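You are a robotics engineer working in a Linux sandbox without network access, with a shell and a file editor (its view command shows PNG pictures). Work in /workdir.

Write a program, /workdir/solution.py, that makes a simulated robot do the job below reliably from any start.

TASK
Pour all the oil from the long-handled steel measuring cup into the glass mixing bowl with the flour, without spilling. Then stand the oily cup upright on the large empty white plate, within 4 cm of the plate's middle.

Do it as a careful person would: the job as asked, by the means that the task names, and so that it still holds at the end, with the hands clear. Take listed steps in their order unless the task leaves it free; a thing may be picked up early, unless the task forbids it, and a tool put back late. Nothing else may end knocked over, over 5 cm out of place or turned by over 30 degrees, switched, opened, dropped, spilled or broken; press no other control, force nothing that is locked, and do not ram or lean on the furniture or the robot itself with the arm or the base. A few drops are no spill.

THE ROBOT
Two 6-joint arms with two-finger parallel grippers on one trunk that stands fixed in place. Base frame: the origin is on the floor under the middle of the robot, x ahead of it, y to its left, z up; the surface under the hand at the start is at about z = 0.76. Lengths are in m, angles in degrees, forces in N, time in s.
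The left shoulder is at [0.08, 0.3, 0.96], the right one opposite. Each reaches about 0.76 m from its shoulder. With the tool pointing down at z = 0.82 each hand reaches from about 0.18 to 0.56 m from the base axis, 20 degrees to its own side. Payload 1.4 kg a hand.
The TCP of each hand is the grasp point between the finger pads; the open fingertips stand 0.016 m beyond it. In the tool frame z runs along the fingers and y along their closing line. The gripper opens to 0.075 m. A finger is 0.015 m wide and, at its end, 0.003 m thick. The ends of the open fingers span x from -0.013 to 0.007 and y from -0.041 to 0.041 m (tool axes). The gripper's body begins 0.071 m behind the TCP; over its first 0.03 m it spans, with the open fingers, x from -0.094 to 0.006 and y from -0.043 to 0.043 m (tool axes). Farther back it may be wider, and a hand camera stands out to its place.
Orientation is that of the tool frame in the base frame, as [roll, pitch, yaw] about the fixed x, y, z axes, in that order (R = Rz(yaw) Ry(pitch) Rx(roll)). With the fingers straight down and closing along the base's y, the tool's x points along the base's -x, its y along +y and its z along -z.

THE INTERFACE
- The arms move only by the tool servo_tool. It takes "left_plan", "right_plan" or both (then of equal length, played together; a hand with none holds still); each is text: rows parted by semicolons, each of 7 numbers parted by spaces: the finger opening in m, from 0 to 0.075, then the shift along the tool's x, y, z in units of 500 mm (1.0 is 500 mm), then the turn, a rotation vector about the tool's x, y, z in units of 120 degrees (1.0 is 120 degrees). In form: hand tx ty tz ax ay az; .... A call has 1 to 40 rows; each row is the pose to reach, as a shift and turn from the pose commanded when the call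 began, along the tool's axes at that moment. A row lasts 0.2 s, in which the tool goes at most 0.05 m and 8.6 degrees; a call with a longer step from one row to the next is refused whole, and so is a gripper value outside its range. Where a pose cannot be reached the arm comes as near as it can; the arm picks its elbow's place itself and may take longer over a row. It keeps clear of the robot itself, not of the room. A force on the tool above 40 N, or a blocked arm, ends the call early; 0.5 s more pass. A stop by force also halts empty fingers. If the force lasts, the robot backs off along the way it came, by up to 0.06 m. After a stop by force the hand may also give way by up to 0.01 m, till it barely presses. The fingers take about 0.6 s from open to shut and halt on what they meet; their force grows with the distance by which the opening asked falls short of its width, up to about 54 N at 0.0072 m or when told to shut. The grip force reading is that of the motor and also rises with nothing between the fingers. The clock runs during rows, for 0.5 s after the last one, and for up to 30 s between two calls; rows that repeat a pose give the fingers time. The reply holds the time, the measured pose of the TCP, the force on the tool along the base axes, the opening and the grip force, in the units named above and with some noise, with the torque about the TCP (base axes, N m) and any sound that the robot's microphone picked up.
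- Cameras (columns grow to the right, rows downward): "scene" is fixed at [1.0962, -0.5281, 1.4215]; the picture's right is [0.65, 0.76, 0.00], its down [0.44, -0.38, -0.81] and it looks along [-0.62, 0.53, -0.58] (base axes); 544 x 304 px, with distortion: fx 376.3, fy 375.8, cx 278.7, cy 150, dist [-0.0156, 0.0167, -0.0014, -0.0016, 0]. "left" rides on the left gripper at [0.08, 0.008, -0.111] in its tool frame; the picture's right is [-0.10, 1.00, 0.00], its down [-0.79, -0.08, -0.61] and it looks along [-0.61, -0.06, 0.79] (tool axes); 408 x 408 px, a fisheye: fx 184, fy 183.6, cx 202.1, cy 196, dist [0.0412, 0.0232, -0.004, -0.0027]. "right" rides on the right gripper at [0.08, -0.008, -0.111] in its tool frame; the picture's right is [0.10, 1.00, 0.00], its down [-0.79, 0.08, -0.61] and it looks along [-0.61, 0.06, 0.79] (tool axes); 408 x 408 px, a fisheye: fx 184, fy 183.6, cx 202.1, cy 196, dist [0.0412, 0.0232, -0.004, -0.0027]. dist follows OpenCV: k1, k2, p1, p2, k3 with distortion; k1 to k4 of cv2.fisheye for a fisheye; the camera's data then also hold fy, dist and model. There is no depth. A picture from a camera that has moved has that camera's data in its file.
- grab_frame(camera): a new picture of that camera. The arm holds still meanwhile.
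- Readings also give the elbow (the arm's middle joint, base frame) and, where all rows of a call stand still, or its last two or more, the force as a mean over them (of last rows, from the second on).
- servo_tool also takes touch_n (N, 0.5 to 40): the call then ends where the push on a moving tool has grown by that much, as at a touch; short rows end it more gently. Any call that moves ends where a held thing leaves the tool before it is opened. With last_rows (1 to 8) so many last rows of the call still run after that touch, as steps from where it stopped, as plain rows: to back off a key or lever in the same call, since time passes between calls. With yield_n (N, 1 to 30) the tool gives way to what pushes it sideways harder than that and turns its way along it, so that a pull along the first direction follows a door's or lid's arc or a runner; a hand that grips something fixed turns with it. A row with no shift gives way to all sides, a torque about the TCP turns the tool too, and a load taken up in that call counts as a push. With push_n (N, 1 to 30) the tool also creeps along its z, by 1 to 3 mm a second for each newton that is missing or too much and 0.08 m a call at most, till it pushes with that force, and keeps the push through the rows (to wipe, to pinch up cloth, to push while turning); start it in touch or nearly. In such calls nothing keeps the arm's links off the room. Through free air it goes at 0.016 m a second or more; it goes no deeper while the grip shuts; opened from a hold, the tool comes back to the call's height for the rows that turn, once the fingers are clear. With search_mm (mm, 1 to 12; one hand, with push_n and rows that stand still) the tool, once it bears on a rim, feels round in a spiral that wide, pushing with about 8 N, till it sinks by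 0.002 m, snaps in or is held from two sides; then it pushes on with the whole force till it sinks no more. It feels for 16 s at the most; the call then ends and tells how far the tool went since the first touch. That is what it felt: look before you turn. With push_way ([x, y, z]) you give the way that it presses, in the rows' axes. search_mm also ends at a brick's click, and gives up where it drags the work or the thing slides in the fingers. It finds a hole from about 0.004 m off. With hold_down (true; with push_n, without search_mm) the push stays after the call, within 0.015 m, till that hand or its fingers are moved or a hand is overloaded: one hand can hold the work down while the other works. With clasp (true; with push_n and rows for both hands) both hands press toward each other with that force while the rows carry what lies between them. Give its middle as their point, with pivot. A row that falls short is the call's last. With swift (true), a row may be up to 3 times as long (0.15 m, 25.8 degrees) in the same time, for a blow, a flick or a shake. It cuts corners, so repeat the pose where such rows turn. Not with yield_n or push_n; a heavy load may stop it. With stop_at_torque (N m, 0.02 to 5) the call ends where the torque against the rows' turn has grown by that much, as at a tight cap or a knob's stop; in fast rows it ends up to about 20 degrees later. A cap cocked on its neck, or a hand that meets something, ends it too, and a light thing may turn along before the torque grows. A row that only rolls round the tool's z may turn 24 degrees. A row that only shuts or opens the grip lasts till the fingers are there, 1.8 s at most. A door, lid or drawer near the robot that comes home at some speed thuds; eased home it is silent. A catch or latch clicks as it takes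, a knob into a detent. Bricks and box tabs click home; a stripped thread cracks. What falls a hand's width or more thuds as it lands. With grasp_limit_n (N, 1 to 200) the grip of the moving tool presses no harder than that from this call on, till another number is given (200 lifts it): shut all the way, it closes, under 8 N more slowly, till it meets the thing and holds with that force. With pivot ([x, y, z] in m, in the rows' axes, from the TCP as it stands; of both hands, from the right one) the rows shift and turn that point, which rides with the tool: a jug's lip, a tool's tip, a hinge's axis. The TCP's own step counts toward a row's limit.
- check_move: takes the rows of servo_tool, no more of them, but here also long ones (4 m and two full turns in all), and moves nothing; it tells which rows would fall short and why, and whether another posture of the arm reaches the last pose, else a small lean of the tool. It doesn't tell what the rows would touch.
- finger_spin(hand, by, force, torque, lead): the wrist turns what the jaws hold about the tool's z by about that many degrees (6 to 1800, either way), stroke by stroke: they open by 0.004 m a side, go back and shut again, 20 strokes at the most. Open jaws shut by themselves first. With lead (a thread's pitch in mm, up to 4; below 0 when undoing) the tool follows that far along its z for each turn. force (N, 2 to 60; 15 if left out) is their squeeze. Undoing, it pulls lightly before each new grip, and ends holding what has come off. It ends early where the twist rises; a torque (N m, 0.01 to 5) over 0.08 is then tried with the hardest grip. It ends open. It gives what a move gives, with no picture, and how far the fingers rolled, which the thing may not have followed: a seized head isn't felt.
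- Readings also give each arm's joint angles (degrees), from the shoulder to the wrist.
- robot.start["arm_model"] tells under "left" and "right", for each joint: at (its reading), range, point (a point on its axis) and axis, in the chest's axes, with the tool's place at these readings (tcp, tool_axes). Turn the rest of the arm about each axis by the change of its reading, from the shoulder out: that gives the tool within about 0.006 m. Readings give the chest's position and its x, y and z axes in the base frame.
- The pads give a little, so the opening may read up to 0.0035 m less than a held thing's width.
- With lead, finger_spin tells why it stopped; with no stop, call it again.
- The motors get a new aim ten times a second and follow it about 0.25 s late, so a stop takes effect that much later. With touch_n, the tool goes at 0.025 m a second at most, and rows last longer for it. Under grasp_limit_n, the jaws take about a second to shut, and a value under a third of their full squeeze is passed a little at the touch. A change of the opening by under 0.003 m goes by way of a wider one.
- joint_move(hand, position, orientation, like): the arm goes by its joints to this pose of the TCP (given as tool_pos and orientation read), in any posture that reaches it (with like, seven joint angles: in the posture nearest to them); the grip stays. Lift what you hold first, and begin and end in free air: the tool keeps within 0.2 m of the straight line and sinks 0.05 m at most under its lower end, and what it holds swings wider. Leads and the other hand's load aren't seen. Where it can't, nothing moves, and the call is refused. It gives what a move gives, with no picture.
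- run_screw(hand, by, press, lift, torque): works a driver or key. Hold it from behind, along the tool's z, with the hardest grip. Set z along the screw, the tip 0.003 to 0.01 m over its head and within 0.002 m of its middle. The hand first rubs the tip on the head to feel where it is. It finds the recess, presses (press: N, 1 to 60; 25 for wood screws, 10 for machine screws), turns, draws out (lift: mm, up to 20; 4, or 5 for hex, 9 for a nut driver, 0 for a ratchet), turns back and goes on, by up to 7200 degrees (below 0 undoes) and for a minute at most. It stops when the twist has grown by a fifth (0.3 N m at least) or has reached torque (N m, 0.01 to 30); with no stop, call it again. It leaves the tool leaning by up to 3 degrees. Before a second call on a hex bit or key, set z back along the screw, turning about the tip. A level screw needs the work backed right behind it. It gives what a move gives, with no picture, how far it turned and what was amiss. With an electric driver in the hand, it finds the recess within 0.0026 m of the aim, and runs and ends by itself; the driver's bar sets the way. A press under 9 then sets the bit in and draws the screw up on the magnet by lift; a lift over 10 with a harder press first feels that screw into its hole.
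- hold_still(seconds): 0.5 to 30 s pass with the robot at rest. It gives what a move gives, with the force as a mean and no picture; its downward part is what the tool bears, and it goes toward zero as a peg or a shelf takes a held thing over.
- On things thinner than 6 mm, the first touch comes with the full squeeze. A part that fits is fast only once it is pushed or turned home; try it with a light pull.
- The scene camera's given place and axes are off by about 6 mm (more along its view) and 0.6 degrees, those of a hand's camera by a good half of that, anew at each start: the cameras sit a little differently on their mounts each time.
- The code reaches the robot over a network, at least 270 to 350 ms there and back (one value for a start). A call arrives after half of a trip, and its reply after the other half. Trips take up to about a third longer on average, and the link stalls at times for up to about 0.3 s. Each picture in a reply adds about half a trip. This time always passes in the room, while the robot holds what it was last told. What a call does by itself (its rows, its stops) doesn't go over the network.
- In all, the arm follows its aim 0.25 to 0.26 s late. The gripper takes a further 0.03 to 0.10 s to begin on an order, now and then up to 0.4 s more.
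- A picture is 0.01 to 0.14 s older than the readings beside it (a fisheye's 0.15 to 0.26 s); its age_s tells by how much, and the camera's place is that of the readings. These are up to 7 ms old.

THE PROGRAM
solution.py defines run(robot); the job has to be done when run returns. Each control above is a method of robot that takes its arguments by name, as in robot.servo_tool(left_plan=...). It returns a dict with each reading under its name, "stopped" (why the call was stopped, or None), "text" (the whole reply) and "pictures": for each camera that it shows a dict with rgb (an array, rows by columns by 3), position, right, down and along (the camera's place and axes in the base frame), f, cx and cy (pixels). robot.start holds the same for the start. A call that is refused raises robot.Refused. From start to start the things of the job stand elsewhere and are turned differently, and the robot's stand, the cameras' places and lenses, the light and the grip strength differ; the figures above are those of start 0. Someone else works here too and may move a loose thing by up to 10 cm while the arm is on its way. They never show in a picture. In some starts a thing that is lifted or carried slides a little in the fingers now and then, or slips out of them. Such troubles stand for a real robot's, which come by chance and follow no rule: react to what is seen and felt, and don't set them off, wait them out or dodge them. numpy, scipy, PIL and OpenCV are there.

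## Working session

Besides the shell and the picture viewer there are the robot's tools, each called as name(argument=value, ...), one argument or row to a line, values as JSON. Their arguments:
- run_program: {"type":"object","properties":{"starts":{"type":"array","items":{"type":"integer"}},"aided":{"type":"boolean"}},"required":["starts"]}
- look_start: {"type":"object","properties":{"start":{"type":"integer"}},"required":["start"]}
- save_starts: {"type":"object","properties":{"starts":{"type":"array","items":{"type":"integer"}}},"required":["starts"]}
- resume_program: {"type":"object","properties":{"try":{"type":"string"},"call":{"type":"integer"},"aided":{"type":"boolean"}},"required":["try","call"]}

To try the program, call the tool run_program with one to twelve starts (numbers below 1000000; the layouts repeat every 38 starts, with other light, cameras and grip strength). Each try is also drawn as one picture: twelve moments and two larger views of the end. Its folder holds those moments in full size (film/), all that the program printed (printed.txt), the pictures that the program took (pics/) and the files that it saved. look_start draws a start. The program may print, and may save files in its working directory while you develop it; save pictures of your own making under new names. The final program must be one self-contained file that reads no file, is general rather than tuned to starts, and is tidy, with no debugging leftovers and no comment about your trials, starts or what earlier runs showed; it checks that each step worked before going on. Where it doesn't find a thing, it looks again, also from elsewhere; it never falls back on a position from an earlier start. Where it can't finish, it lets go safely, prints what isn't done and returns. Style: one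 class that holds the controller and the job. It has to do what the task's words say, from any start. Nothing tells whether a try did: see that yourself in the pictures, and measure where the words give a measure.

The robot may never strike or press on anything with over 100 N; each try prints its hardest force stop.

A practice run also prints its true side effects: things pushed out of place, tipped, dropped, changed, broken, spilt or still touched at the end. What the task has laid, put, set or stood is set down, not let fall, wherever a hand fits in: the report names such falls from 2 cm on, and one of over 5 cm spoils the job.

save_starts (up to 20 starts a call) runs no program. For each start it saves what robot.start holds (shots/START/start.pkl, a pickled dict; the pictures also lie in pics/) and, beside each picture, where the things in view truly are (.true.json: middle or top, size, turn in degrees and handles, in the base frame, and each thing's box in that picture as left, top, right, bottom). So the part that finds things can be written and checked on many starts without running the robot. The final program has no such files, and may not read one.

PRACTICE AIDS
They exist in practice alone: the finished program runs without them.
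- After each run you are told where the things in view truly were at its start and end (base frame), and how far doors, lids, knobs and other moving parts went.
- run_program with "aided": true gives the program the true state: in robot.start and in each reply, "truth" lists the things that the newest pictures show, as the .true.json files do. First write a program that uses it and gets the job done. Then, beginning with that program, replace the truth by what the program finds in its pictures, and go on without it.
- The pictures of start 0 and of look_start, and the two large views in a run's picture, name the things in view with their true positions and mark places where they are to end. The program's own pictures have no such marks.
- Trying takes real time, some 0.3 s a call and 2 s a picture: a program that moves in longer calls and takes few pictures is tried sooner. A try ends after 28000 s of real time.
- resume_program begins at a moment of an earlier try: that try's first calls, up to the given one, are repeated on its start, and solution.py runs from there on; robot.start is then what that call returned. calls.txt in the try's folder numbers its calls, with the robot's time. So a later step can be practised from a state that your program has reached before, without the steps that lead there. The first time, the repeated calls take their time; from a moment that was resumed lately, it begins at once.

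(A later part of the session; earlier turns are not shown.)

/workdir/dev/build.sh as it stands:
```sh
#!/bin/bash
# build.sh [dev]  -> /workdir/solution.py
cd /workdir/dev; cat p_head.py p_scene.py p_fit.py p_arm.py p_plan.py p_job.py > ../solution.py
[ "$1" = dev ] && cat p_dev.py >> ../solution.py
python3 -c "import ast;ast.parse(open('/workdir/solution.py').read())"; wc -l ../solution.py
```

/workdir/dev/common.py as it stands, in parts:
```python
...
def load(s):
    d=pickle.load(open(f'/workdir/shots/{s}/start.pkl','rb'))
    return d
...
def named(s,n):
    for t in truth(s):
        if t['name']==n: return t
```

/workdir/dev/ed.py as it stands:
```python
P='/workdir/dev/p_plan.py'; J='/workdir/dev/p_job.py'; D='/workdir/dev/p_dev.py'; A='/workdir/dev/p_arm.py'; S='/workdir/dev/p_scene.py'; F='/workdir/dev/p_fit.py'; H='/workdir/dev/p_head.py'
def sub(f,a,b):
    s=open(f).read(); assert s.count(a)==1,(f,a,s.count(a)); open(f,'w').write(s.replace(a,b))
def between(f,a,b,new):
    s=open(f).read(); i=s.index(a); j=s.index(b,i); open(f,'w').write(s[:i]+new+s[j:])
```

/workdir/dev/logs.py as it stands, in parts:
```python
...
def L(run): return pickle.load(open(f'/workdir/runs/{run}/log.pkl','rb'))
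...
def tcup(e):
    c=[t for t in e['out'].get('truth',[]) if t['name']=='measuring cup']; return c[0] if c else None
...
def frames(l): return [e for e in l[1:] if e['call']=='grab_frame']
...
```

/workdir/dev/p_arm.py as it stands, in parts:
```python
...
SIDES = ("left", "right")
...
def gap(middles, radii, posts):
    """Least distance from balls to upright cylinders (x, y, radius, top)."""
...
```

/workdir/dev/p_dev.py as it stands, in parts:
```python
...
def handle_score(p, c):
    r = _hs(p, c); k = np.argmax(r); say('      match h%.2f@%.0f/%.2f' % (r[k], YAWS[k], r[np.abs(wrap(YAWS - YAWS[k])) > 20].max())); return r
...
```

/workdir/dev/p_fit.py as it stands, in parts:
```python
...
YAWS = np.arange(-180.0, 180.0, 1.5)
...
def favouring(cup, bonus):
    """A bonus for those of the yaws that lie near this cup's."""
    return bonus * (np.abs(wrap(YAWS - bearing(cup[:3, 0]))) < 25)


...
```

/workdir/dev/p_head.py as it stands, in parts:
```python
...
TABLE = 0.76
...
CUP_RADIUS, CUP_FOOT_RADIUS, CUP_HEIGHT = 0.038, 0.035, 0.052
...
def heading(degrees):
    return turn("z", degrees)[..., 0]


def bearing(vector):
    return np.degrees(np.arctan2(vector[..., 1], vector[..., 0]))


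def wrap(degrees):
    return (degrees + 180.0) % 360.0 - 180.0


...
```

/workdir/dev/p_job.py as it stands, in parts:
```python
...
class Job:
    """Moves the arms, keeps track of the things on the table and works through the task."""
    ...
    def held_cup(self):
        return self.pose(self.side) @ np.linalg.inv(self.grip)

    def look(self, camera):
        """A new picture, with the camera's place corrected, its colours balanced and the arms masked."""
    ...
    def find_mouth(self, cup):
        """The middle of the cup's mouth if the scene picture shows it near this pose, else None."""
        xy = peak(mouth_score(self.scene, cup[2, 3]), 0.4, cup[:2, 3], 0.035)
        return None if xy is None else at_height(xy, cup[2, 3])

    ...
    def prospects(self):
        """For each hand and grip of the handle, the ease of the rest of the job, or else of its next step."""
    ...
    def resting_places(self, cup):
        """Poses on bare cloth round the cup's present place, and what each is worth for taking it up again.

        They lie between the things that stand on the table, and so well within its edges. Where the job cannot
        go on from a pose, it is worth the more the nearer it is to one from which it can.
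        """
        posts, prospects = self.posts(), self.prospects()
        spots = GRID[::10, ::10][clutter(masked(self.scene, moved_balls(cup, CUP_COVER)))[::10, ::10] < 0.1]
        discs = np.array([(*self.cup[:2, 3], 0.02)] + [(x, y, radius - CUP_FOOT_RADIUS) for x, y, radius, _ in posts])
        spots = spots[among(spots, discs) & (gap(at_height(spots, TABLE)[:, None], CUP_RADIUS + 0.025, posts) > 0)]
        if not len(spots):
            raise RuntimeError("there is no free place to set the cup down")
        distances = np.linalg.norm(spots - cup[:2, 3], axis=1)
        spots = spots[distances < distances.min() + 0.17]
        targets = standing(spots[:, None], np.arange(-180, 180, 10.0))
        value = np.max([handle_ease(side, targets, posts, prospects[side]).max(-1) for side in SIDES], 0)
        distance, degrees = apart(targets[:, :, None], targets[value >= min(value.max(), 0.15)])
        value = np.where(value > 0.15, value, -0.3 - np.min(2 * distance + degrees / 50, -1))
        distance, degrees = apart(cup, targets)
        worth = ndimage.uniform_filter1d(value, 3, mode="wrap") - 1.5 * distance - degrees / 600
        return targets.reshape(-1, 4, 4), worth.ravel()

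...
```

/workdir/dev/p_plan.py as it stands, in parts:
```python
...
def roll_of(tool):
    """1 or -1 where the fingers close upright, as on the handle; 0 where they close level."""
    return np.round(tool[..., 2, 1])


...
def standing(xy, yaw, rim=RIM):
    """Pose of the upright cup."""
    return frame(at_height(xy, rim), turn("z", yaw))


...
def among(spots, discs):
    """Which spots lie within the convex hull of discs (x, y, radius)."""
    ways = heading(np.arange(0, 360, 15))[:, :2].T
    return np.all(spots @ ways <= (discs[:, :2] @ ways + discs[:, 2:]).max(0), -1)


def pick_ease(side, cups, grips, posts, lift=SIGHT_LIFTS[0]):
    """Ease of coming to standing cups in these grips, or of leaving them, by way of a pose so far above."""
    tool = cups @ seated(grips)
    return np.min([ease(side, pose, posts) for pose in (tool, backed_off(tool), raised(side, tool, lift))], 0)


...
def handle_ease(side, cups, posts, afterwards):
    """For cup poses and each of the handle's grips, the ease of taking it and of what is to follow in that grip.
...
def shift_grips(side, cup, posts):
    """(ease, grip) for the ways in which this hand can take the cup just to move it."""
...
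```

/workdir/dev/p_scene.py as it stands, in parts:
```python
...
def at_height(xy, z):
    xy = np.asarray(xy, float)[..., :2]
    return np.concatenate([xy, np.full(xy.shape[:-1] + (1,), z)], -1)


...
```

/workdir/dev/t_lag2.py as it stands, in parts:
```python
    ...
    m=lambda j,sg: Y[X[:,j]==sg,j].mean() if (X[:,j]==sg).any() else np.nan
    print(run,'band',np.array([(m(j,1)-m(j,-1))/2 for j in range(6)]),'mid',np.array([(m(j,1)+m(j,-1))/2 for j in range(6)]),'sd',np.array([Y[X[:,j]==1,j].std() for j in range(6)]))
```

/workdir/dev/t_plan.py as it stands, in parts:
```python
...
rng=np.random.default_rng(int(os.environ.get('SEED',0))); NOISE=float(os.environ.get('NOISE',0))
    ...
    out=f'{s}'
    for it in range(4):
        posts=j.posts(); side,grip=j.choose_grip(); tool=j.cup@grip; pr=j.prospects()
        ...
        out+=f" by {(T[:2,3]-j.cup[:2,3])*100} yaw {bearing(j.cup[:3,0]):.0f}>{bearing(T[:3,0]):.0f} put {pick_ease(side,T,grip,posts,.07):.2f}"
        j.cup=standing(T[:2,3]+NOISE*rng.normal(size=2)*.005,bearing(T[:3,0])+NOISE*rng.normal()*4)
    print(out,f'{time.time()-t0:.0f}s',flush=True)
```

View /workdir/runs/022_start56/film.png

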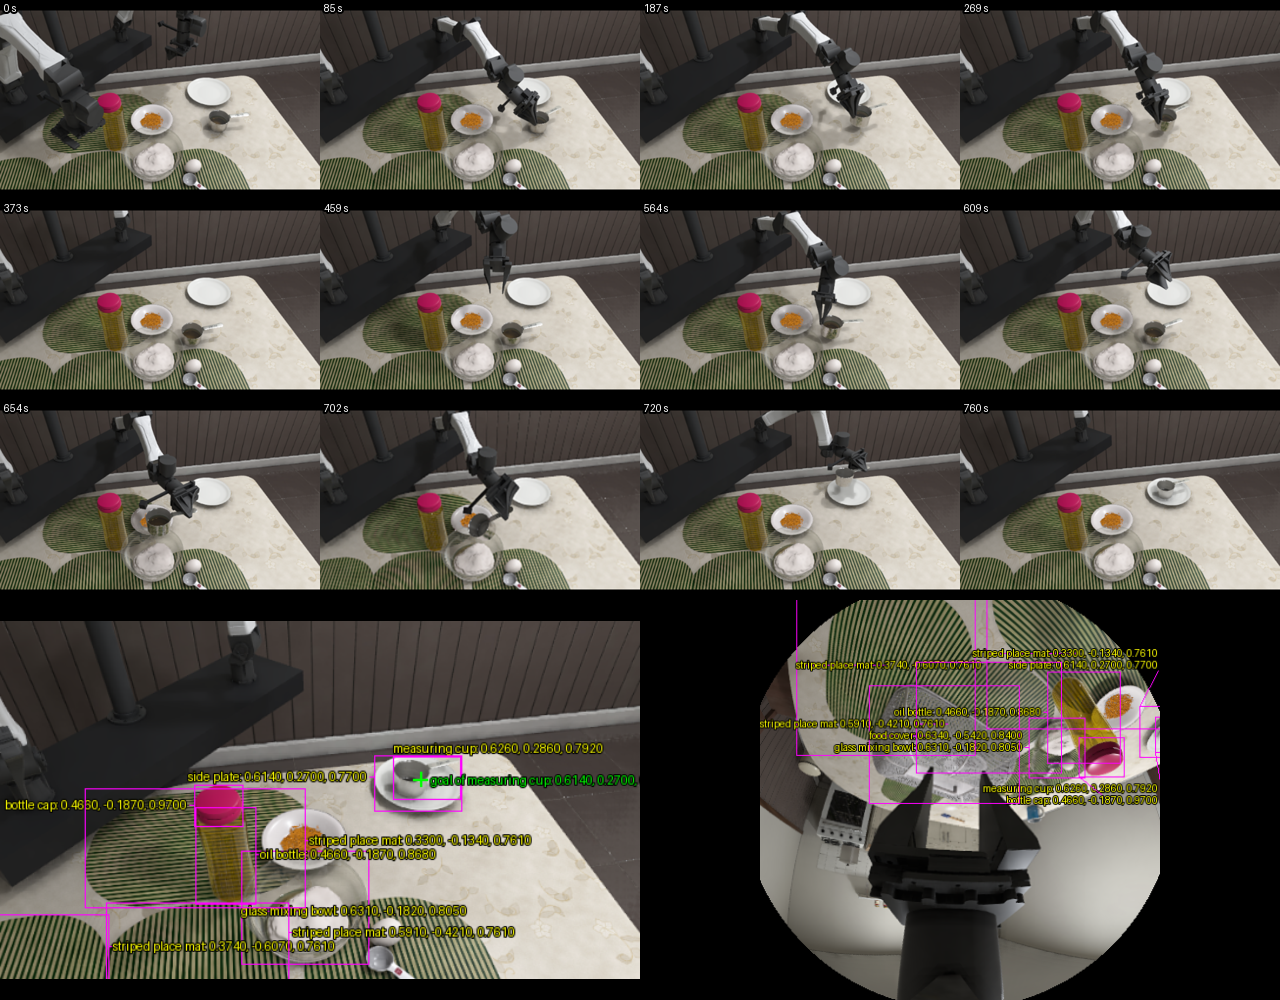

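```bash
cd /workdir/dev && cat t_map.py; cat > t_far.py <<'E'
import time,sys,types
exec(''.join(open(f).read() for f in ('p_head.py','p_scene.py','p_fit.py','p_arm.py','p_plan.py','p_job.py')))
from common import *
np.set_printoptions(precision=2,suppress=True,linewidth=200)
s=int(sys.argv[1])
c=named(s,'measuring cup'); C=np.array(c['centre'])-.0435*heading(c['yaw'])
g=lambda n:np.array(named(s,n)['centre'][:2]) if named(s,n) else np.array([.86,-.045])
j=Job(types.SimpleNamespace(start=load(s))); j.cup=standing(C,c['yaw']); j.things=dict(bowl=g('glass mixing bowl'),plate=g('side plate'),dish=g('plate'),bottle=g('oil bottle'))
posts=j.posts(); pr=j.prospects()
discs = np.array([(*j.cup[:2, 3], 0.02)] + [(x, y, radius - CUP_FOOT_RADIUS) for x, y, radius, _ in posts])
grips=shift_grips('left',j.cup,posts); print(len(grips),[round(v,2) for v,_ in grips])
yaws=np.arange(-180,180,10.)
for x in np.arange(.70,.39,-.025):
    row=''
    for y in np.arange(.225,-.03,-.025):
        p=np.array([[x,y]]); 
        if gap(at_height(p,TABLE)[:,None],CUP_RADIUS+.02,posts)[0]<0: row+='      .       '; continue
        T=standing(p[0],yaws); v=np.max([handle_ease(sd,T,posts,pr[sd]).max(-1) for sd in SIDES],0)
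        v=ndimage.minimum_filter1d(v,3,mode='wrap')
        m=np.max([np.minimum(t,pick_ease('left',T,gr,posts,.07)) for t,gr in grips],0)
        k=np.argmax(np.where(m>0.05,v,-9)); row+=f"{'*' if among(p,discs)[0] else ' '}{yaws[k]:4.0f}:{v[k]:4.1f}/{m[k]:3.1f}"
    print(f'{x:.3f}',row)
E
python3 t_far.py 18
```

```text
import time,sys,types
exec(''.join(open(f).read() for f in ('p_head.py','p_scene.py','p_fit.py','p_arm.py','p_plan.py','p_job.py')))
from common import *
I=[]
for s in [int(a) for a in sys.argv[1:]]:
    c=named(s,'measuring cup'); C=np.array(c['centre'])-.0435*heading(c['yaw'])
    g=lambda n:np.array(named(s,n)['centre'][:2]) if named(s,n) else np.array([.86,-.045])
    j=Job(types.SimpleNamespace(start=load(s))); j.cup=standing(C,c['yaw']); j.things=dict(bowl=g('glass mixing bowl'),plate=g('side plate'),dish=g('plate'),bottle=g('oil bottle'))
    p=load(s)['pictures']['scene']; p=dict(p,colours=balanced(p),hidden=np.zeros(p['rgb'].shape[:2],np.uint8)); j.scene=masked(p,moved_balls(j.cup,CUP_COVER))
    col,seen=top_down(p,TABLE); im=cv2.resize(np.clip(col[...,::-1]*170,0,255).astype(np.uint8),None,fx=3,fy=3)
    px=lambda q:(int((q[1]+.7)/CELL*3),int((q[0]-.15)/CELL*3))
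    posts=j.posts(); T,w=j.resting_places(j.cup); pr=j.prospects()
    v=np.max([handle_ease(sd,T,posts,pr[sd]).max(-1) for sd in SIDES],0)
    can=np.full(len(T),-1.)
    for sd in SIDES:
        for tk,gr in shift_grips(sd,j.cup,posts): can=np.maximum(can,np.minimum(tk,pick_ease(sd,T,gr,posts,.07)))
    for x,y,r,_ in posts: cv2.circle(im,px((x,y)),int(r/CELL*3),(255,0,0),1)
    for t,vv,cc in zip(T,v,can):
        k=(0,255,0) if vv>.1 and cc>0 else (0,0,255) if vv>.1 else (255,128,0) if cc>0 else None
        if k: cv2.line(im,px(t[:2,3]+.003*t[:2,0]),px(t[:2,3]+.011*t[:2,0]),k,1)
    cv2.line(im,px(C),px(C+.126*heading(c['yaw'])),(0,0,0),2); cv2.circle(im,px(C),int(.038/CELL*3),(0,0,0),1)
    im=np.ascontiguousarray(im[int((.3-.15)/CELL*3):int((.9-.15)/CELL*3),int(.42/CELL*3):int(1.08/CELL*3)][::-1,::-1]); cv2.putText(im,str(s),(5,25),0,.8,(0,0,0),2); I.append(im)
    print(s,{sd:pr[sd].round(2).tolist() for sd in SIDES})
cv2.imwrite('../out/a.png',np.vstack([np.hstack(I[k:k+2]) for k in range(0,len(I),2)]))
16 [np.float64(0.28), np.float64(0.12), 0.25, np.float64(0.15), np.float64(0.16), np.float64(0.12), 0.25, np.float64(0.15), np.float64(0.12), np.float64(0.25), np.float64(0.15), np.float64(0.13), 0.25, np.float64(0.15), np.float64(0.11), np.float64(0.15)]
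0.700       .             .             .             .       *  50:-0.1/0.3*  50:-0.1/0.3*  50:-0.1/0.3*  40:-0.5/0.3*  30:-0.8/0.3*  30:-0.8/0.2*  20:-1.5/0.2
0.675       .             .             .             .       *  40:-0.1/0.3*  40:-0.1/0.3*  40:-0.1/0.3*  40:-0.1/0.3*  30:-0.5/0.3*  20:-1.0/0.3*  10:-1.6/0.3
0.650       .             .             .             .             .       *  30:-0.1/0.3*  30:-0.1/0.3*  30:-0.1/0.3*  30:-0.1/0.3      .             .       
0.625       .             .             .             .             .       *  20:-0.1/0.3*  20:-0.1/0.3      .             .             .             .       
0.600       .             .             .             .             .       *  20:-0.1/0.3      .             .             .             .             .       
0.575       .             .             .             .             .       *  10:-0.1/0.2      .             .             .             .             .       
0.550       .             .             .             .       *   0:-0.1/0.3      .             .             .             .             .             .       
0.525       .             .             .             .       * 100:-0.1/0.2      .             .             .             .             .             .       
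0.500       .             .             .         110: 0.6/0.3  110: 0.6/0.1      .             .             .             .             .             .       
0.475       .             .         120: 0.7/0.3  120: 0.7/0.3  120: 0.7/0.1      .             .             .             .             .             .       
0.450   110: 0.7/0.3  120: 0.7/0.3  120: 0.7/0.3  120: 0.7/0.3  110: 0.7/0.3  110: 0.7/0.2      .             .             .             .             .       
0.425   110: 0.7/0.3  110: 0.7/0.3  100: 0.7/0.3  100: 0.7/0.3  110: 0.7/0.3  110: 0.7/0.3      .             .             .             .             .       
0.400    90: 0.6/0.3   80: 0.6/0.3  100: 0.7/0.3  100: 0.7/0.3   90: 0.7/0.3   90: 0.7/0.3   90: 0.7/0.3      .             .             .             .       
```

```bash
cd /workdir/dev && python3 t_map.py 18 0 5 34 >/dev/null
```

```text
(no output)
```

View /workdir/out/a.png

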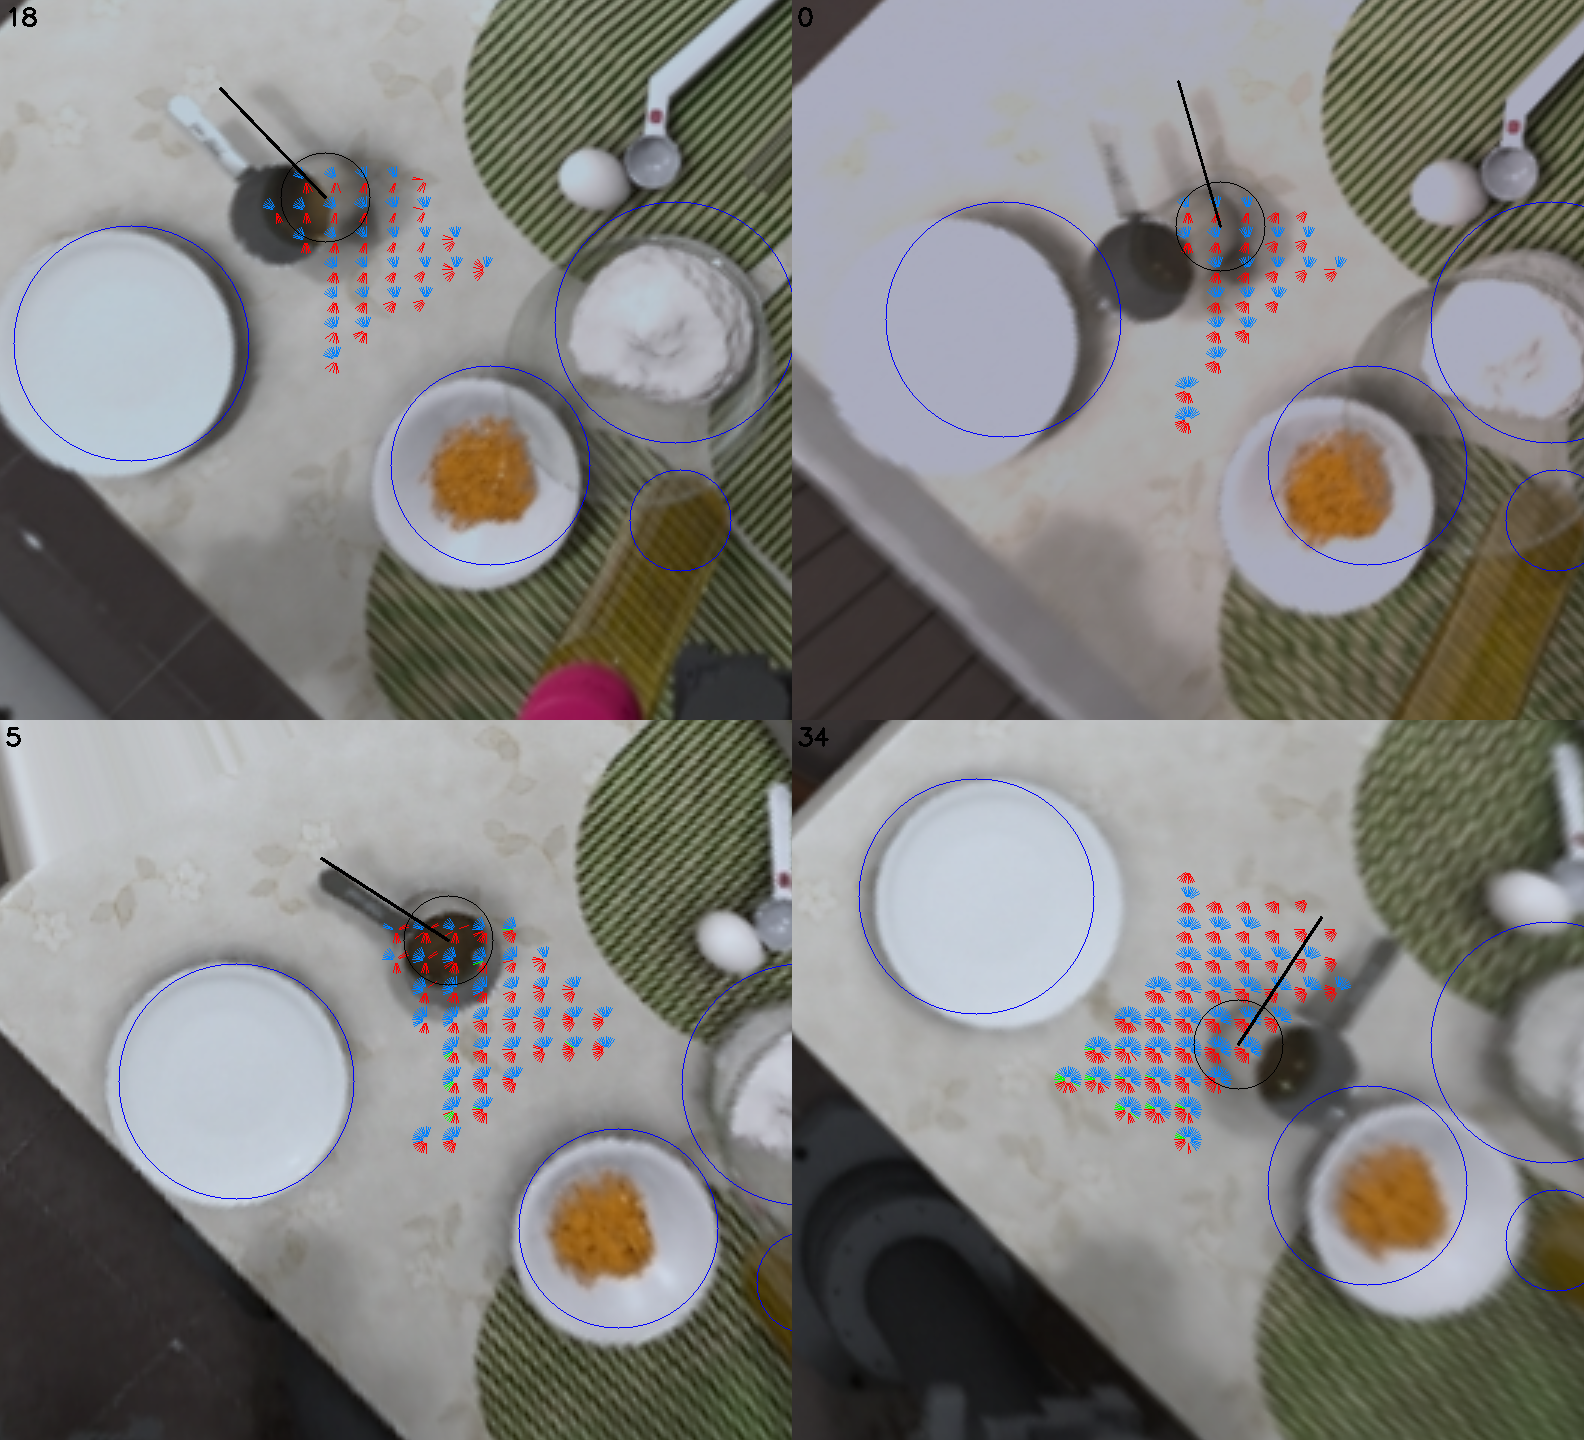

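```bash
cd /workdir/dev && cat > t_inhand.py <<'E'
from logs import *
exec(open('p_job.py').read())
import types
for f in sorted(glob.glob('/workdir/runs/0[12]*/log.pkl')):
    run=f.split('/')[-2]
    if run<'013' or run[:3] in('015','019','021'): continue
    l=L(run)
    for e in frames(l):
        st=e['state']
        if e['stack'][1:]!=['survey','look'] or st.get('grip') is None or not tcup(e): continue
        g=st['grip']
        if roll_of(g) or abs(np.hypot(*g[:2,3])-.036)>.006: continue
        j=Job(types.SimpleNamespace(start=l[0]['out'],grab_frame=lambda camera:e['out'])); vars(j).update(st); j.reading=e['last']
        j.scene=j.look('scene'); cup=j.held_cup(); m=j.find_mouth(cup); t=tcup(e); ax=np.array(t['centre'])-.0435*heading(t['yaw'])
        o=f"{run} {e['n']} believed err {(cup[:2,3]-ax[:2])*1e3} yaw {wrap(bearing(cup[:3,0])-t['yaw']):.0f} tilt {t['tilt']}"
        if m is not None:
            sc=handle_score(j.scene,standing(m,0,m[2])); sc=np.where(favouring(cup,1)>0,sc,0); k=np.argmax(sc)
            o+=f" | seen err {(m[:2]-ax[:2])*1e3} yaw {wrap(YAWS[k]-t['yaw']):.0f} score {sc[k]:.2f}"
        print(o)
E
python3 t_inhand.py
```

```text
013_start0 28 believed err [-1.9 18.1] yaw 7 tilt 2 | seen err [2.2 7.9] yaw -2 score 0.39
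013_start0 63 believed err [-5.7 17.5] yaw 7 tilt 4
013_start18 24 believed err [-10.4   6.7] yaw 11 tilt 5
013_start18 58 believed err [-10.5  11.2] yaw 19 tilt 5 | seen err [-1.6  1.9] yaw 2 score 0.42
013_start34 23 believed err [-4.7 -6.3] yaw 3 tilt 3
014_start28 23 believed err [ 9.7 -7. ] yaw -15 tilt 6 | seen err [11.7 -2.7] yaw -2 score 0.71
014_start32 24 believed err [-3.6  3.6] yaw 4 tilt 5 | seen err [1.6 0.8] yaw -3 score 0.77
014_start38 42 believed err [-4.6  2.2] yaw -5 tilt 6
014_start38 78 believed err [-5.3  6.9] yaw 6 tilt 4
014_start43 23 believed err [-6.9  2.4] yaw -18 tilt 3 | seen err [-13.3   8.3] yaw 1 score 0.73
014_start5 24 believed err [-12.7   2.7] yaw -0 tilt 2 | seen err [-9.9  7.3] yaw -0 score 0.72
017_start0 25 believed err [ 2.  11.5] yaw 5 tilt 2 | seen err [6.5 2.2] yaw -3 score 0.38
017_start37 27 believed err [9.7 2.8] yaw 26 tilt 7
018_start18 23 believed err [-3.7  6.8] yaw 4 tilt 5
018_start18 62 believed err [-7.4  7.5] yaw 19 tilt 5 | seen err [ 2.4 -2.4] yaw -6 score 0.46
018_start5 27 believed err [-9.3  5.4] yaw -5 tilt 5 | seen err [-9.4 11.2] yaw -2 score 0.75
020_start23 25 believed err [-1.8  4.2] yaw -11 tilt 3 | seen err [-1.1  5.8] yaw -2 score 0.41
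020_start33 26 believed err [16.6  2.8] yaw -6 tilt 7
020_start34 23 believed err [-0.1 -4.9] yaw -14 tilt 1
020_start34 47 believed err [2.6 0.6] yaw -19 tilt 4 | seen err [10.6 16.2] yaw 4 score 0.72
020_start35 25 believed err [7.9 4.2] yaw 3 tilt 5 | seen err [11.3  1.6] yaw -2 score 0.74
022_start113 26 believed err [ 3.9 -3.4] yaw 1 tilt 6
022_start115 25 believed err [-0.8  6. ] yaw -8 tilt 1
022_start56 26 believed err [-9.  -1.5] yaw 1 tilt 6
022_start56 78 believed err [-12.6  11.4] yaw 8 tilt 7
022_start56 115 believed err [-6.4  5.7] yaw 0 tilt 6
022_start56 151 believed err [-4.3 10.5] yaw 10 tilt 5 | seen err [4.1 3.3] yaw -5 score 0.35
022_start56 187 believed err [1.5 8.5] yaw 7 tilt 7
022_start56 222 believed err [-1.8  2.7] yaw 5 tilt 8
022_start56 255 believed err [-5.2  0.2] yaw 8 tilt 9
022_start76 23 believed err [0.8 5.6] yaw -21 tilt 4 | seen err [ 4.4 14.6] yaw -2 score 0.35
```

```bash
cd /workdir/dev && python3 - <<'E'
from ed import *
sub(J,'radius - CUP_FOOT_RADIUS) for x, y, radius, _ in posts])','radius - 0.012) for x, y, radius, _ in posts])')
sub(J,'distances.min() + 0.17]','distances.min() + 0.29]')
sub(J,'uniform_filter1d(value, 3, mode="wrap") - 1.5 * distance','uniform_filter1d(value, 5, mode="wrap") - 1.2 * distance')
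s=open('t_plan.py').read().replace('NOISE*rng.normal()*4','NOISE*rng.normal()*10').replace('range(4)','range(6)'); open('t_plan.py','w').write(s)
E
(NOISE=1 SEED=1 python3 t_plan.py 0 1 5 18 23 33 34 35 37 > /tmp/a.txt &  NOISE=1 SEED=2 python3 t_plan.py 0 18 18 5 23 34 37 0 > /tmp/b.txt; wait); cat /tmp/a.txt /tmp/b.txt
```

```text
0 | l rim56 az -43 t0.14 by [-21.1   7.7] yaw 16>100 put 0.75 | l R40 az -47 t0.81 p0.73 s0.85 10s
1 | l rim34 az -5 t1.00 by [-1.2 -1.2] yaw 179>100 put 1.00 | l R0 az -73 t0.81 p0.80 s0.98 15s
5 | l rim58 az -34 t0.21 by [-24.1   6.8] yaw 57>110 put 0.66 | l R20 az -62 t0.27 p0.82 s1.00 10s
18 | l rim56 az -26 t0.28 by [-23.6   4.1] yaw 44>110 put 0.45 | l R20 az -48 t0.81 p0.86 s1.00 8s
23 | l rim56 az -62 t0.50 by [-18.9  12.3] yaw 44>110 put 0.75 | l R0 az -58 t0.77 p0.80 s1.00 15s
33 | l rim56 az -64 t0.51 by [-18.2  10.7] yaw 33>100 put 0.75 | l R20 az -54 t0.21 p0.80 s1.00 11s
34 | l rim50 az -77 t0.57 by [-10.5   4.2] yaw -33>70 put 0.89 | l R20 az -82 t0.75 p0.83 s1.00 22s
35 | l rim50 az -64 t0.70 by [-20.4   6.6] yaw 37>100 put 1.00 | l R0 az -78 t0.75 p0.80 s0.91 12s
37 | l rim58 az 3 t0.32 by [-4.1  2. ] yaw -145>170 put 0.47 | l R0 az 1 t0.75 p0.80 s1.00 14s
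0 | l rim56 az -43 t0.14 by [-21.1   7.7] yaw 16>100 put 0.75 | l R40 az -43 t0.81 p0.80 s0.80 10s
18 | l rim56 az -26 t0.28 by [-23.6   1.6] yaw 44>100 put 0.75 | l R40 az -37 t0.37 p0.80 s1.00 10s
18 | l rim56 az -26 t0.28 by [-26.1   1.6] yaw 44>110 put 0.56 | l R20 az -53 t0.81 p0.86 s1.00 9s
5 | l rim58 az -34 t0.21 by [-26.6   4.3] yaw 57>100 put 0.66 | l R20 az -67 t0.14 p0.80 s1.00 10s
23 | l rim56 az -62 t0.50 by [-18.9   9.8] yaw 44>110 put 0.75 | l R0 az -64 t0.75 p0.80 s1.00 14s
34 | l rim50 az -77 t0.57 by [-10.5   4.2] yaw -33>70 put 0.86 | l R40 az -75 t0.81 p0.78 s1.00 22s
37 | l rim58 az 3 t0.32 by [-4.1  2. ] yaw -145>170 put 0.52 | l R20 az -4 t0.74 p0.86 s1.00 12s
0 | l rim56 az -43 t0.14 by [-23.6   2.7] yaw 16>100 put 0.67 | l R40 az -49 t0.81 p0.80 s0.80 8s
```

```bash
cd /workdir; dev/build.sh dev
```

```text
1244 ../solution.py
```

run_program(
  starts=[94,114,81,61,71,72,73,151],
  aided=true,
)

```text
start 94: the program ran to its end; ended at 231 s after 103 calls; force stops 0; side effects: none; picture: runs/023_start94/film.png
truly, at the start (base frame, m): measuring cup middle [0.767, 0.139, 0.786], turned 44.0 degrees; glass mixing bowl middle [0.631, -0.183, 0.805], turned 135.0 degrees; side plate middle [0.614, 0.27, 0.77], turned -35.0 degrees; oil bottle middle [0.466, -0.187, 0.868], turned 135.0 degrees; bottle cap middle [0.466, -0.187, 0.97], turned 135.0 degrees; striped place mat middle [0.33, -0.134, 0.761], turned -137.0 degrees; striped place mat middle [0.591, -0.421, 0.761], turned 135.0 degrees; plate middle [0.512, -0.029, 0.776], turned 135.0 degrees; striped place mat middle [0.374, -0.607, 0.761], turned 135.0 degrees; food cover middle [0.634, -0.542, 0.84], turned 128.0 degrees; saucer middle [0.717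, -0.489, 0.775], turned 135.0 degrees; egg middle [0.754, -0.124, 0.783], turned 139.0 degrees; measuring spoon middle [0.814, -0.172, 0.771], turned -4.0 degrees
truly, at the end (base frame, m): measuring cup middle [0.598, 0.293, 0.792], turned 133.0 degrees; glass mixing bowl middle [0.631, -0.182, 0.805], turned 135.0 degrees; side plate middle [0.614, 0.27, 0.77], turned -35.0 degrees; bottle cap middle [0.466, -0.187, 0.97], turned 135.0 degrees; oil bottle middle [0.466, -0.187, 0.868], turned 135.0 degrees; striped place mat middle [0.374, -0.607, 0.761], turned 135.0 degrees; striped place mat middle [0.591, -0.421, 0.761], turned 135.0 degrees; food cover middle [0.634, -0.542, 0.84], turned 128.0 degrees; striped place mat middle [0.33, -0.134, 0.761], turned -137.0 degrees
take left rim az -25 tilt 58; take left R20 az -46 tilt 90; The cup stands on the plate; its oil is in the bowl.

start 114: the program ran to its end; ended at 245 s after 106 calls; force stops 0; side effects: none; picture: runs/023_start114/film.png
truly, at the start (base frame, m): measuring cup middle [0.753, 0.035, 0.786], turned 16.0 degrees; glass mixing bowl middle [0.631, -0.253, 0.805], turned 135.0 degrees; side plate middle [0.634, 0.204, 0.77], turned -142.0 degrees; striped place mat middle [0.33, -0.205, 0.761], turned -137.0 degrees; oil bottle middle [0.466, -0.257, 0.868], turned 135.0 degrees; bottle cap middle [0.466, -0.257, 0.97], turned 135.0 degrees; plate middle [0.512, -0.1, 0.776], turned 135.0 degrees; striped place mat middle [0.591, -0.492, 0.761], turned 135.0 degrees; striped place mat middle [0.374, -0.678, 0.761], turned 135.0 degrees
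truly, at the end (base frame, m): measuring cup middle [0.62, 0.225, 0.792], turned 128.0 degrees; glass mixing bowl middle [0.631, -0.253, 0.805], turned 135.0 degrees; side plate middle [0.634, 0.204, 0.77], turned -142.0 degrees; bottle cap middle [0.466, -0.257, 0.97], turned 135.0 degrees; oil bottle middle [0.466, -0.257, 0.868], turned 135.0 degrees; striped place mat middle [0.33, -0.205, 0.761], turned -137.0 degrees; striped place mat middle [0.374, -0.678, 0.761], turned 135.0 degrees; striped place mat middle [0.591, -0.492, 0.761], turned 135.0 degrees; food cover middle [0.634, -0.613, 0.84], turned 128.0 degrees
take left rim az -43 tilt 56; take left R20 az -60 tilt 90; The cup stands on the plate; its oil is in the bowl.

start 81: the program ran to its end; ended at 271 s after 118 calls; force stops 0; side effects: none; picture: runs/023_start81/film.png
truly, at the start (base frame, m): measuring cup middle [0.74, 0.043, 0.786], turned 57.0 degrees; glass mixing bowl middle [0.596, -0.289, 0.805], turned 135.0 degrees; side plate middle [0.599, 0.183, 0.77], turned -140.0 degrees; oil bottle middle [0.431, -0.293, 0.868], turned 135.0 degrees; bottle cap middle [0.431, -0.293, 0.97], turned 135.0 degrees; plate middle [0.476, -0.135, 0.776], turned 135.0 degrees; striped place mat middle [0.294, -0.24, 0.761], turned -137.0 degrees; egg middle [0.719, -0.23, 0.783], turned 139.0 degrees; striped place mat middle [0.556, -0.527, 0.761], turned 135.0 degrees; measuring spoon middle [0.778, -0.278, 0.771], turned -4.0 degrees; striped place mat middle [0.826, -0.325, 0.761], turned 135.0 degrees; food cover middle [0.599, -0.648, 0.84], turned 128.0 degrees; fried meat patty middle [0.681, -0.596, 0.773], turned -120.0 degrees; saucer middle [0.681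, -0.595, 0.775], turned 135.0 degrees; whisk middle [0.826, -0.323, 0.779], turned -146.0 degrees
truly, at the end (base frame, m): measuring cup middle [0.584, 0.198, 0.792], turned 149.0 degrees; glass mixing bowl middle [0.596, -0.288, 0.805], turned 135.0 degrees; side plate middle [0.599, 0.183, 0.77], turned -140.0 degrees; bottle cap middle [0.431, -0.293, 0.97], turned 135.0 degrees; oil bottle middle [0.431, -0.293, 0.868], turned 135.0 degrees; striped place mat middle [0.294, -0.24, 0.761], turned -137.0 degrees; striped place mat middle [0.556, -0.527, 0.761], turned 135.0 degrees; plate middle [0.476, -0.135, 0.776], turned 135.0 degrees; striped place mat middle [0.338, -0.713, 0.761], turned 135.0 degrees; food cover middle [0.599, -0.648, 0.84], turned 128.0 degrees
take left rim az -33 tilt 58; take left rim az -33 tilt 62; take left R0 az -57 tilt 90; The cup stands on the plate; its oil is in the bowl.

start 61: the program ran to its end; ended at 239 s after 101 calls; force stops 0; side effects: none; picture: runs/023_start61/film.png
truly, at the start (base frame, m): measuring cup middle [0.72, 0.082, 0.786], turned 44.0 degrees; glass mixing bowl middle [0.596, -0.218, 0.805], turned 135.0 degrees; side plate middle [0.635, 0.283, 0.77], turned 94.0 degrees; oil bottle middle [0.431, -0.222, 0.868], turned 135.0 degrees; bottle cap middle [0.431, -0.222, 0.97], turned 135.0 degrees; striped place mat middle [0.556, -0.456, 0.761], turned 135.0 degrees; plate middle [0.476, -0.065, 0.776], turned 135.0 degrees; striped place mat middle [0.294, -0.17, 0.761], turned -137.0 degrees; egg middle [0.719, -0.16, 0.783], turned 139.0 degrees; food cover middle [0.599, -0.577, 0.84], turned 128.0 degrees; measuring spoon middle [0.778, -0.207, 0.771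], turned -4.0 degrees; fried meat patty middle [0.681, -0.525, 0.773], turned -120.0 degrees; saucer middle [0.681, -0.524, 0.775], turned 135.0 degrees; striped place mat middle [0.826, -0.254, 0.761], turned 135.0 degrees; whisk middle [0.826, -0.252, 0.779], turned -146.0 degrees; striped place mat middle [0.338, -0.643, 0.761], turned 135.0 degrees
truly, at the end (base frame, m): measuring cup middle [0.626, 0.305, 0.792], turned 114.0 degrees; glass mixing bowl middle [0.596, -0.217, 0.805], turned 135.0 degrees; side plate middle [0.635, 0.283, 0.77], turned 94.0 degrees; bottle cap middle [0.431, -0.222, 0.97], turned 135.0 degrees; oil bottle middle [0.431, -0.222, 0.868], turned 135.0 degrees; striped place mat middle [0.338, -0.643, 0.761], turned 135.0 degrees; striped place mat middle [0.556, -0.457, 0.761], turned 135.0 degrees; food cover middle [0.599, -0.577, 0.84], turned 128.0 degrees; striped place mat middle [0.294, -0.17, 0.761], turned -137.0 degrees
take left rim az -52 tilt 56; take left R40 az -42 tilt 90; The cup stands on the plate; its oil is in the bowl.

start 71: the program ran to its end; ended at 326 s after 136 calls; force stops 0; side effects: none; picture: runs/023_start71/film.png
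truly, at the start (base frame, m): measuring cup middle [0.668, -0.058, 0.786], turned 33.0 degrees; glass mixing bowl middle [0.596, -0.289, 0.805], turned 135.0 degrees; side plate middle [0.586, 0.165, 0.77], turned -140.0 degrees; oil bottle middle [0.431, -0.293, 0.868], turned 135.0 degrees; bottle cap middle [0.431, -0.293, 0.97], turned 135.0 degrees; plate middle [0.476, -0.135, 0.776], turned 135.0 degrees; striped place mat middle [0.294, -0.24, 0.761], turned -137.0 degrees; egg middle [0.719, -0.23, 0.783], turned 139.0 degrees; striped place mat middle [0.556, -0.527, 0.761], turned 135.0 degrees; measuring spoon middle [0.778, -0.278, 0.771], turned -4.0 degrees; striped place mat middle [0.826, -0.325, 0.761], turned 135.0 degrees; fried meat patty middle [0.681, -0.596, 0.773], turned -120.0 degrees; saucer middle [0.681, -0.595, 0.775], turned 135.0 degrees; food cover middle [0.599, -0.648, 0.84], turned 128.0 degrees; whisk middle [0.826, -0.323, 0.779], turned -146.0 degrees
truly, at the end (base frame, m): measuring cup middle [0.58, 0.186, 0.792], turned 123.0 degrees; glass mixing bowl middle [0.596, -0.288, 0.805], turned 135.0 degrees; side plate middle [0.586, 0.165, 0.77], turned -140.0 degrees; bottle cap middle [0.431, -0.293, 0.97], turned 134.0 degrees; oil bottle middle [0.431, -0.293, 0.868], turned 134.0 degrees; striped place mat middle [0.294, -0.24, 0.761], turned -137.0 degrees; striped place mat middle [0.556, -0.527, 0.761], turned 135.0 degrees; striped place mat middle [0.338, -0.713, 0.761], turned 135.0 degrees; food cover middle [0.599, -0.648, 0.84], turned 128.0 degrees
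take left rim az -64 tilt 56; take right rim az -49 tilt 42; take right rim az -40 tilt 42; take left R20 az -54 tilt 90; The cup stands on the plate; its oil is in the bowl.

start 72: the program ran to its end; ended at 247 s after 105 calls; force stops 0; side effects: none; picture: runs/023_start72/film.png
truly, at the start (base frame, m): measuring cup middle [0.666, -0.016, 0.786], turned -33.0 degrees; glass mixing bowl middle [0.631, -0.253, 0.805], turned 135.0 degrees; side plate middle [0.753, 0.226, 0.77], turned -130.0 degrees; striped place mat middle [0.33, -0.205, 0.761], turned -137.0 degrees; oil bottle middle [0.466, -0.257, 0.868], turned 135.0 degrees; bottle cap middle [0.466, -0.257, 0.97], turned 135.0 degrees; plate middle [0.512, -0.1, 0.776], turned 135.0 degrees; striped place mat middle [0.591, -0.492, 0.761], turned 135.0 degrees; striped place mat middle [0.374, -0.678, 0.761], turned 135.0 degrees
truly, at the end (base frame, m): measuring cup middle [0.732, 0.224, 0.792], turned 170.0 degrees; glass mixing bowl middle [0.631, -0.253, 0.805], turned 135.0 degrees; side plate middle [0.753, 0.226, 0.77], turned -130.0 degrees; bottle cap middle [0.466, -0.257, 0.97], turned 135.0 degrees; oil bottle middle [0.466, -0.257, 0.868], turned 135.0 degrees; striped place mat middle [0.33, -0.205, 0.761], turned -137.0 degrees; striped place mat middle [0.374, -0.678, 0.761], turned 135.0 degrees; striped place mat middle [0.591, -0.492, 0.761], turned 135.0 degrees; food cover middle [0.634, -0.613, 0.84], turned 128.0 degrees
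take left rim az -77 tilt 50; take left R20 az -76 tilt 90; The cup stands on the plate; its oil is in the bowl.

start 73: the program ran to its end; ended at 242 s after 104 calls; force stops 0; side effects: none; picture: runs/023_start73/film.png
truly, at the start (base frame, m): measuring cup middle [0.689, 0.06, 0.786], turned 37.0 degrees; glass mixing bowl middle [0.596, -0.218, 0.805], turned 135.0 degrees; side plate middle [0.626, 0.263, 0.77], turned -139.0 degrees; oil bottle middle [0.431, -0.222, 0.868], turned 135.0 degrees; bottle cap middle [0.431, -0.222, 0.97], turned 135.0 degrees; striped place mat middle [0.556, -0.456, 0.761], turned 135.0 degrees; plate middle [0.476, -0.065, 0.776], turned 135.0 degrees; striped place mat middle [0.294, -0.17, 0.761], turned -137.0 degrees; egg middle [0.719, -0.16, 0.783], turned 139.0 degrees; food cover middle [0.599, -0.577, 0.84], turned 128.0 degrees; measuring spoon middle [0.778, -0.207, 0.771], turned -4.0 degrees; fried meat patty middle [0.681, -0.525, 0.773], turned -120.0 degrees; saucer middle [0.681, -0.524, 0.775], turned 135.0 degrees; striped place mat middle [0.826, -0.254, 0.761], turned 135.0 degrees; whisk middle [0.826, -0.252, 0.779], turned -146.0 degrees; striped place mat middle [0.338, -0.643, 0.761], turned 135.0 degrees
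truly, at the end (base frame, m): measuring cup middle [0.607, 0.274, 0.792], turned 134.0 degrees; glass mixing bowl middle [0.596, -0.217, 0.805], turned 135.0 degrees; side plate middle [0.627, 0.263, 0.77], turned -139.0 degrees; bottle cap middle [0.431, -0.222, 0.97], turned 135.0 degrees; oil bottle middle [0.431, -0.222, 0.868], turned 135.0 degrees; striped place mat middle [0.338, -0.643, 0.761], turned 135.0 degrees; striped place mat middle [0.556, -0.457, 0.761], turned 135.0 degrees; food cover middle [0.599, -0.577, 0.84], turned 128.0 degrees; striped place mat middle [0.294, -0.17, 0.761], turned -137.0 degrees
take left rim az -25 tilt 50; take left R20 az -57 tilt 90; The cup stands on the plate; its oil is in the bowl.

start 151: the program ran to its end; ended at 245 s after 94 calls; force stops 0; side effects: none; picture: runs/023_start151/film.png
truly, at the start (base frame, m): measuring cup middle [0.655, -0.045, 0.786], turned -145.0 degrees; glass mixing bowl middle [0.596, -0.289, 0.805], turned 135.0 degrees; side plate middle [0.647, 0.224, 0.77], turned -118.0 degrees; oil bottle middle [0.431, -0.293, 0.868], turned 135.0 degrees; bottle cap middle [0.431, -0.293, 0.97], turned 135.0 degrees; plate middle [0.476, -0.135, 0.776], turned 135.0 degrees; striped place mat middle [0.294, -0.24, 0.761], turned -137.0 degrees; egg middle [0.719, -0.23, 0.783], turned 139.0 degrees; striped place mat middle [0.556, -0.527, 0.761], turned 135.0 degrees; measuring spoon middle [0.778, -0.278, 0.771], turned -4.0 degrees; striped place mat middle [0.826, -0.325, 0.761], turned 135.0 degrees; fried meat patty middle [0.681, -0.596, 0.773], turned -120.0 degrees; saucer middle [0.681, -0.595, 0.775], turned 135.0 degrees; food cover middle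 [0.599, -0.648, 0.84], turned 128.0 degrees; whisk middle [0.826, -0.323, 0.779], turned -146.0 degrees
truly, at the end (base frame, m): measuring cup middle [0.642, 0.209, 0.792], turned -112.0 degrees; glass mixing bowl middle [0.596, -0.288, 0.805], turned 135.0 degrees; side plate middle [0.647, 0.224, 0.77], turned -119.0 degrees; bottle cap middle [0.431, -0.293, 0.97], turned 135.0 degrees; oil bottle middle [0.431, -0.293, 0.868], turned 135.0 degrees; striped place mat middle [0.294, -0.24, 0.761], turned -137.0 degrees; striped place mat middle [0.556, -0.527, 0.761], turned 135.0 degrees; striped place mat middle [0.338, -0.713, 0.761], turned 135.0 degrees; food cover middle [0.599, -0.648, 0.84], turned 128.0 degrees; plate middle [0.476, -0.135, 0.776], turned 135.0 degrees
take left rim az 2 tilt 58; The left arm was stopped: stopped in row 19 (left hand): the held thing left the tool; the commanded pose is now the measured one
take left L65 az -53 tilt 90; The cup stands on the plate; its oil is in the bowl.
```

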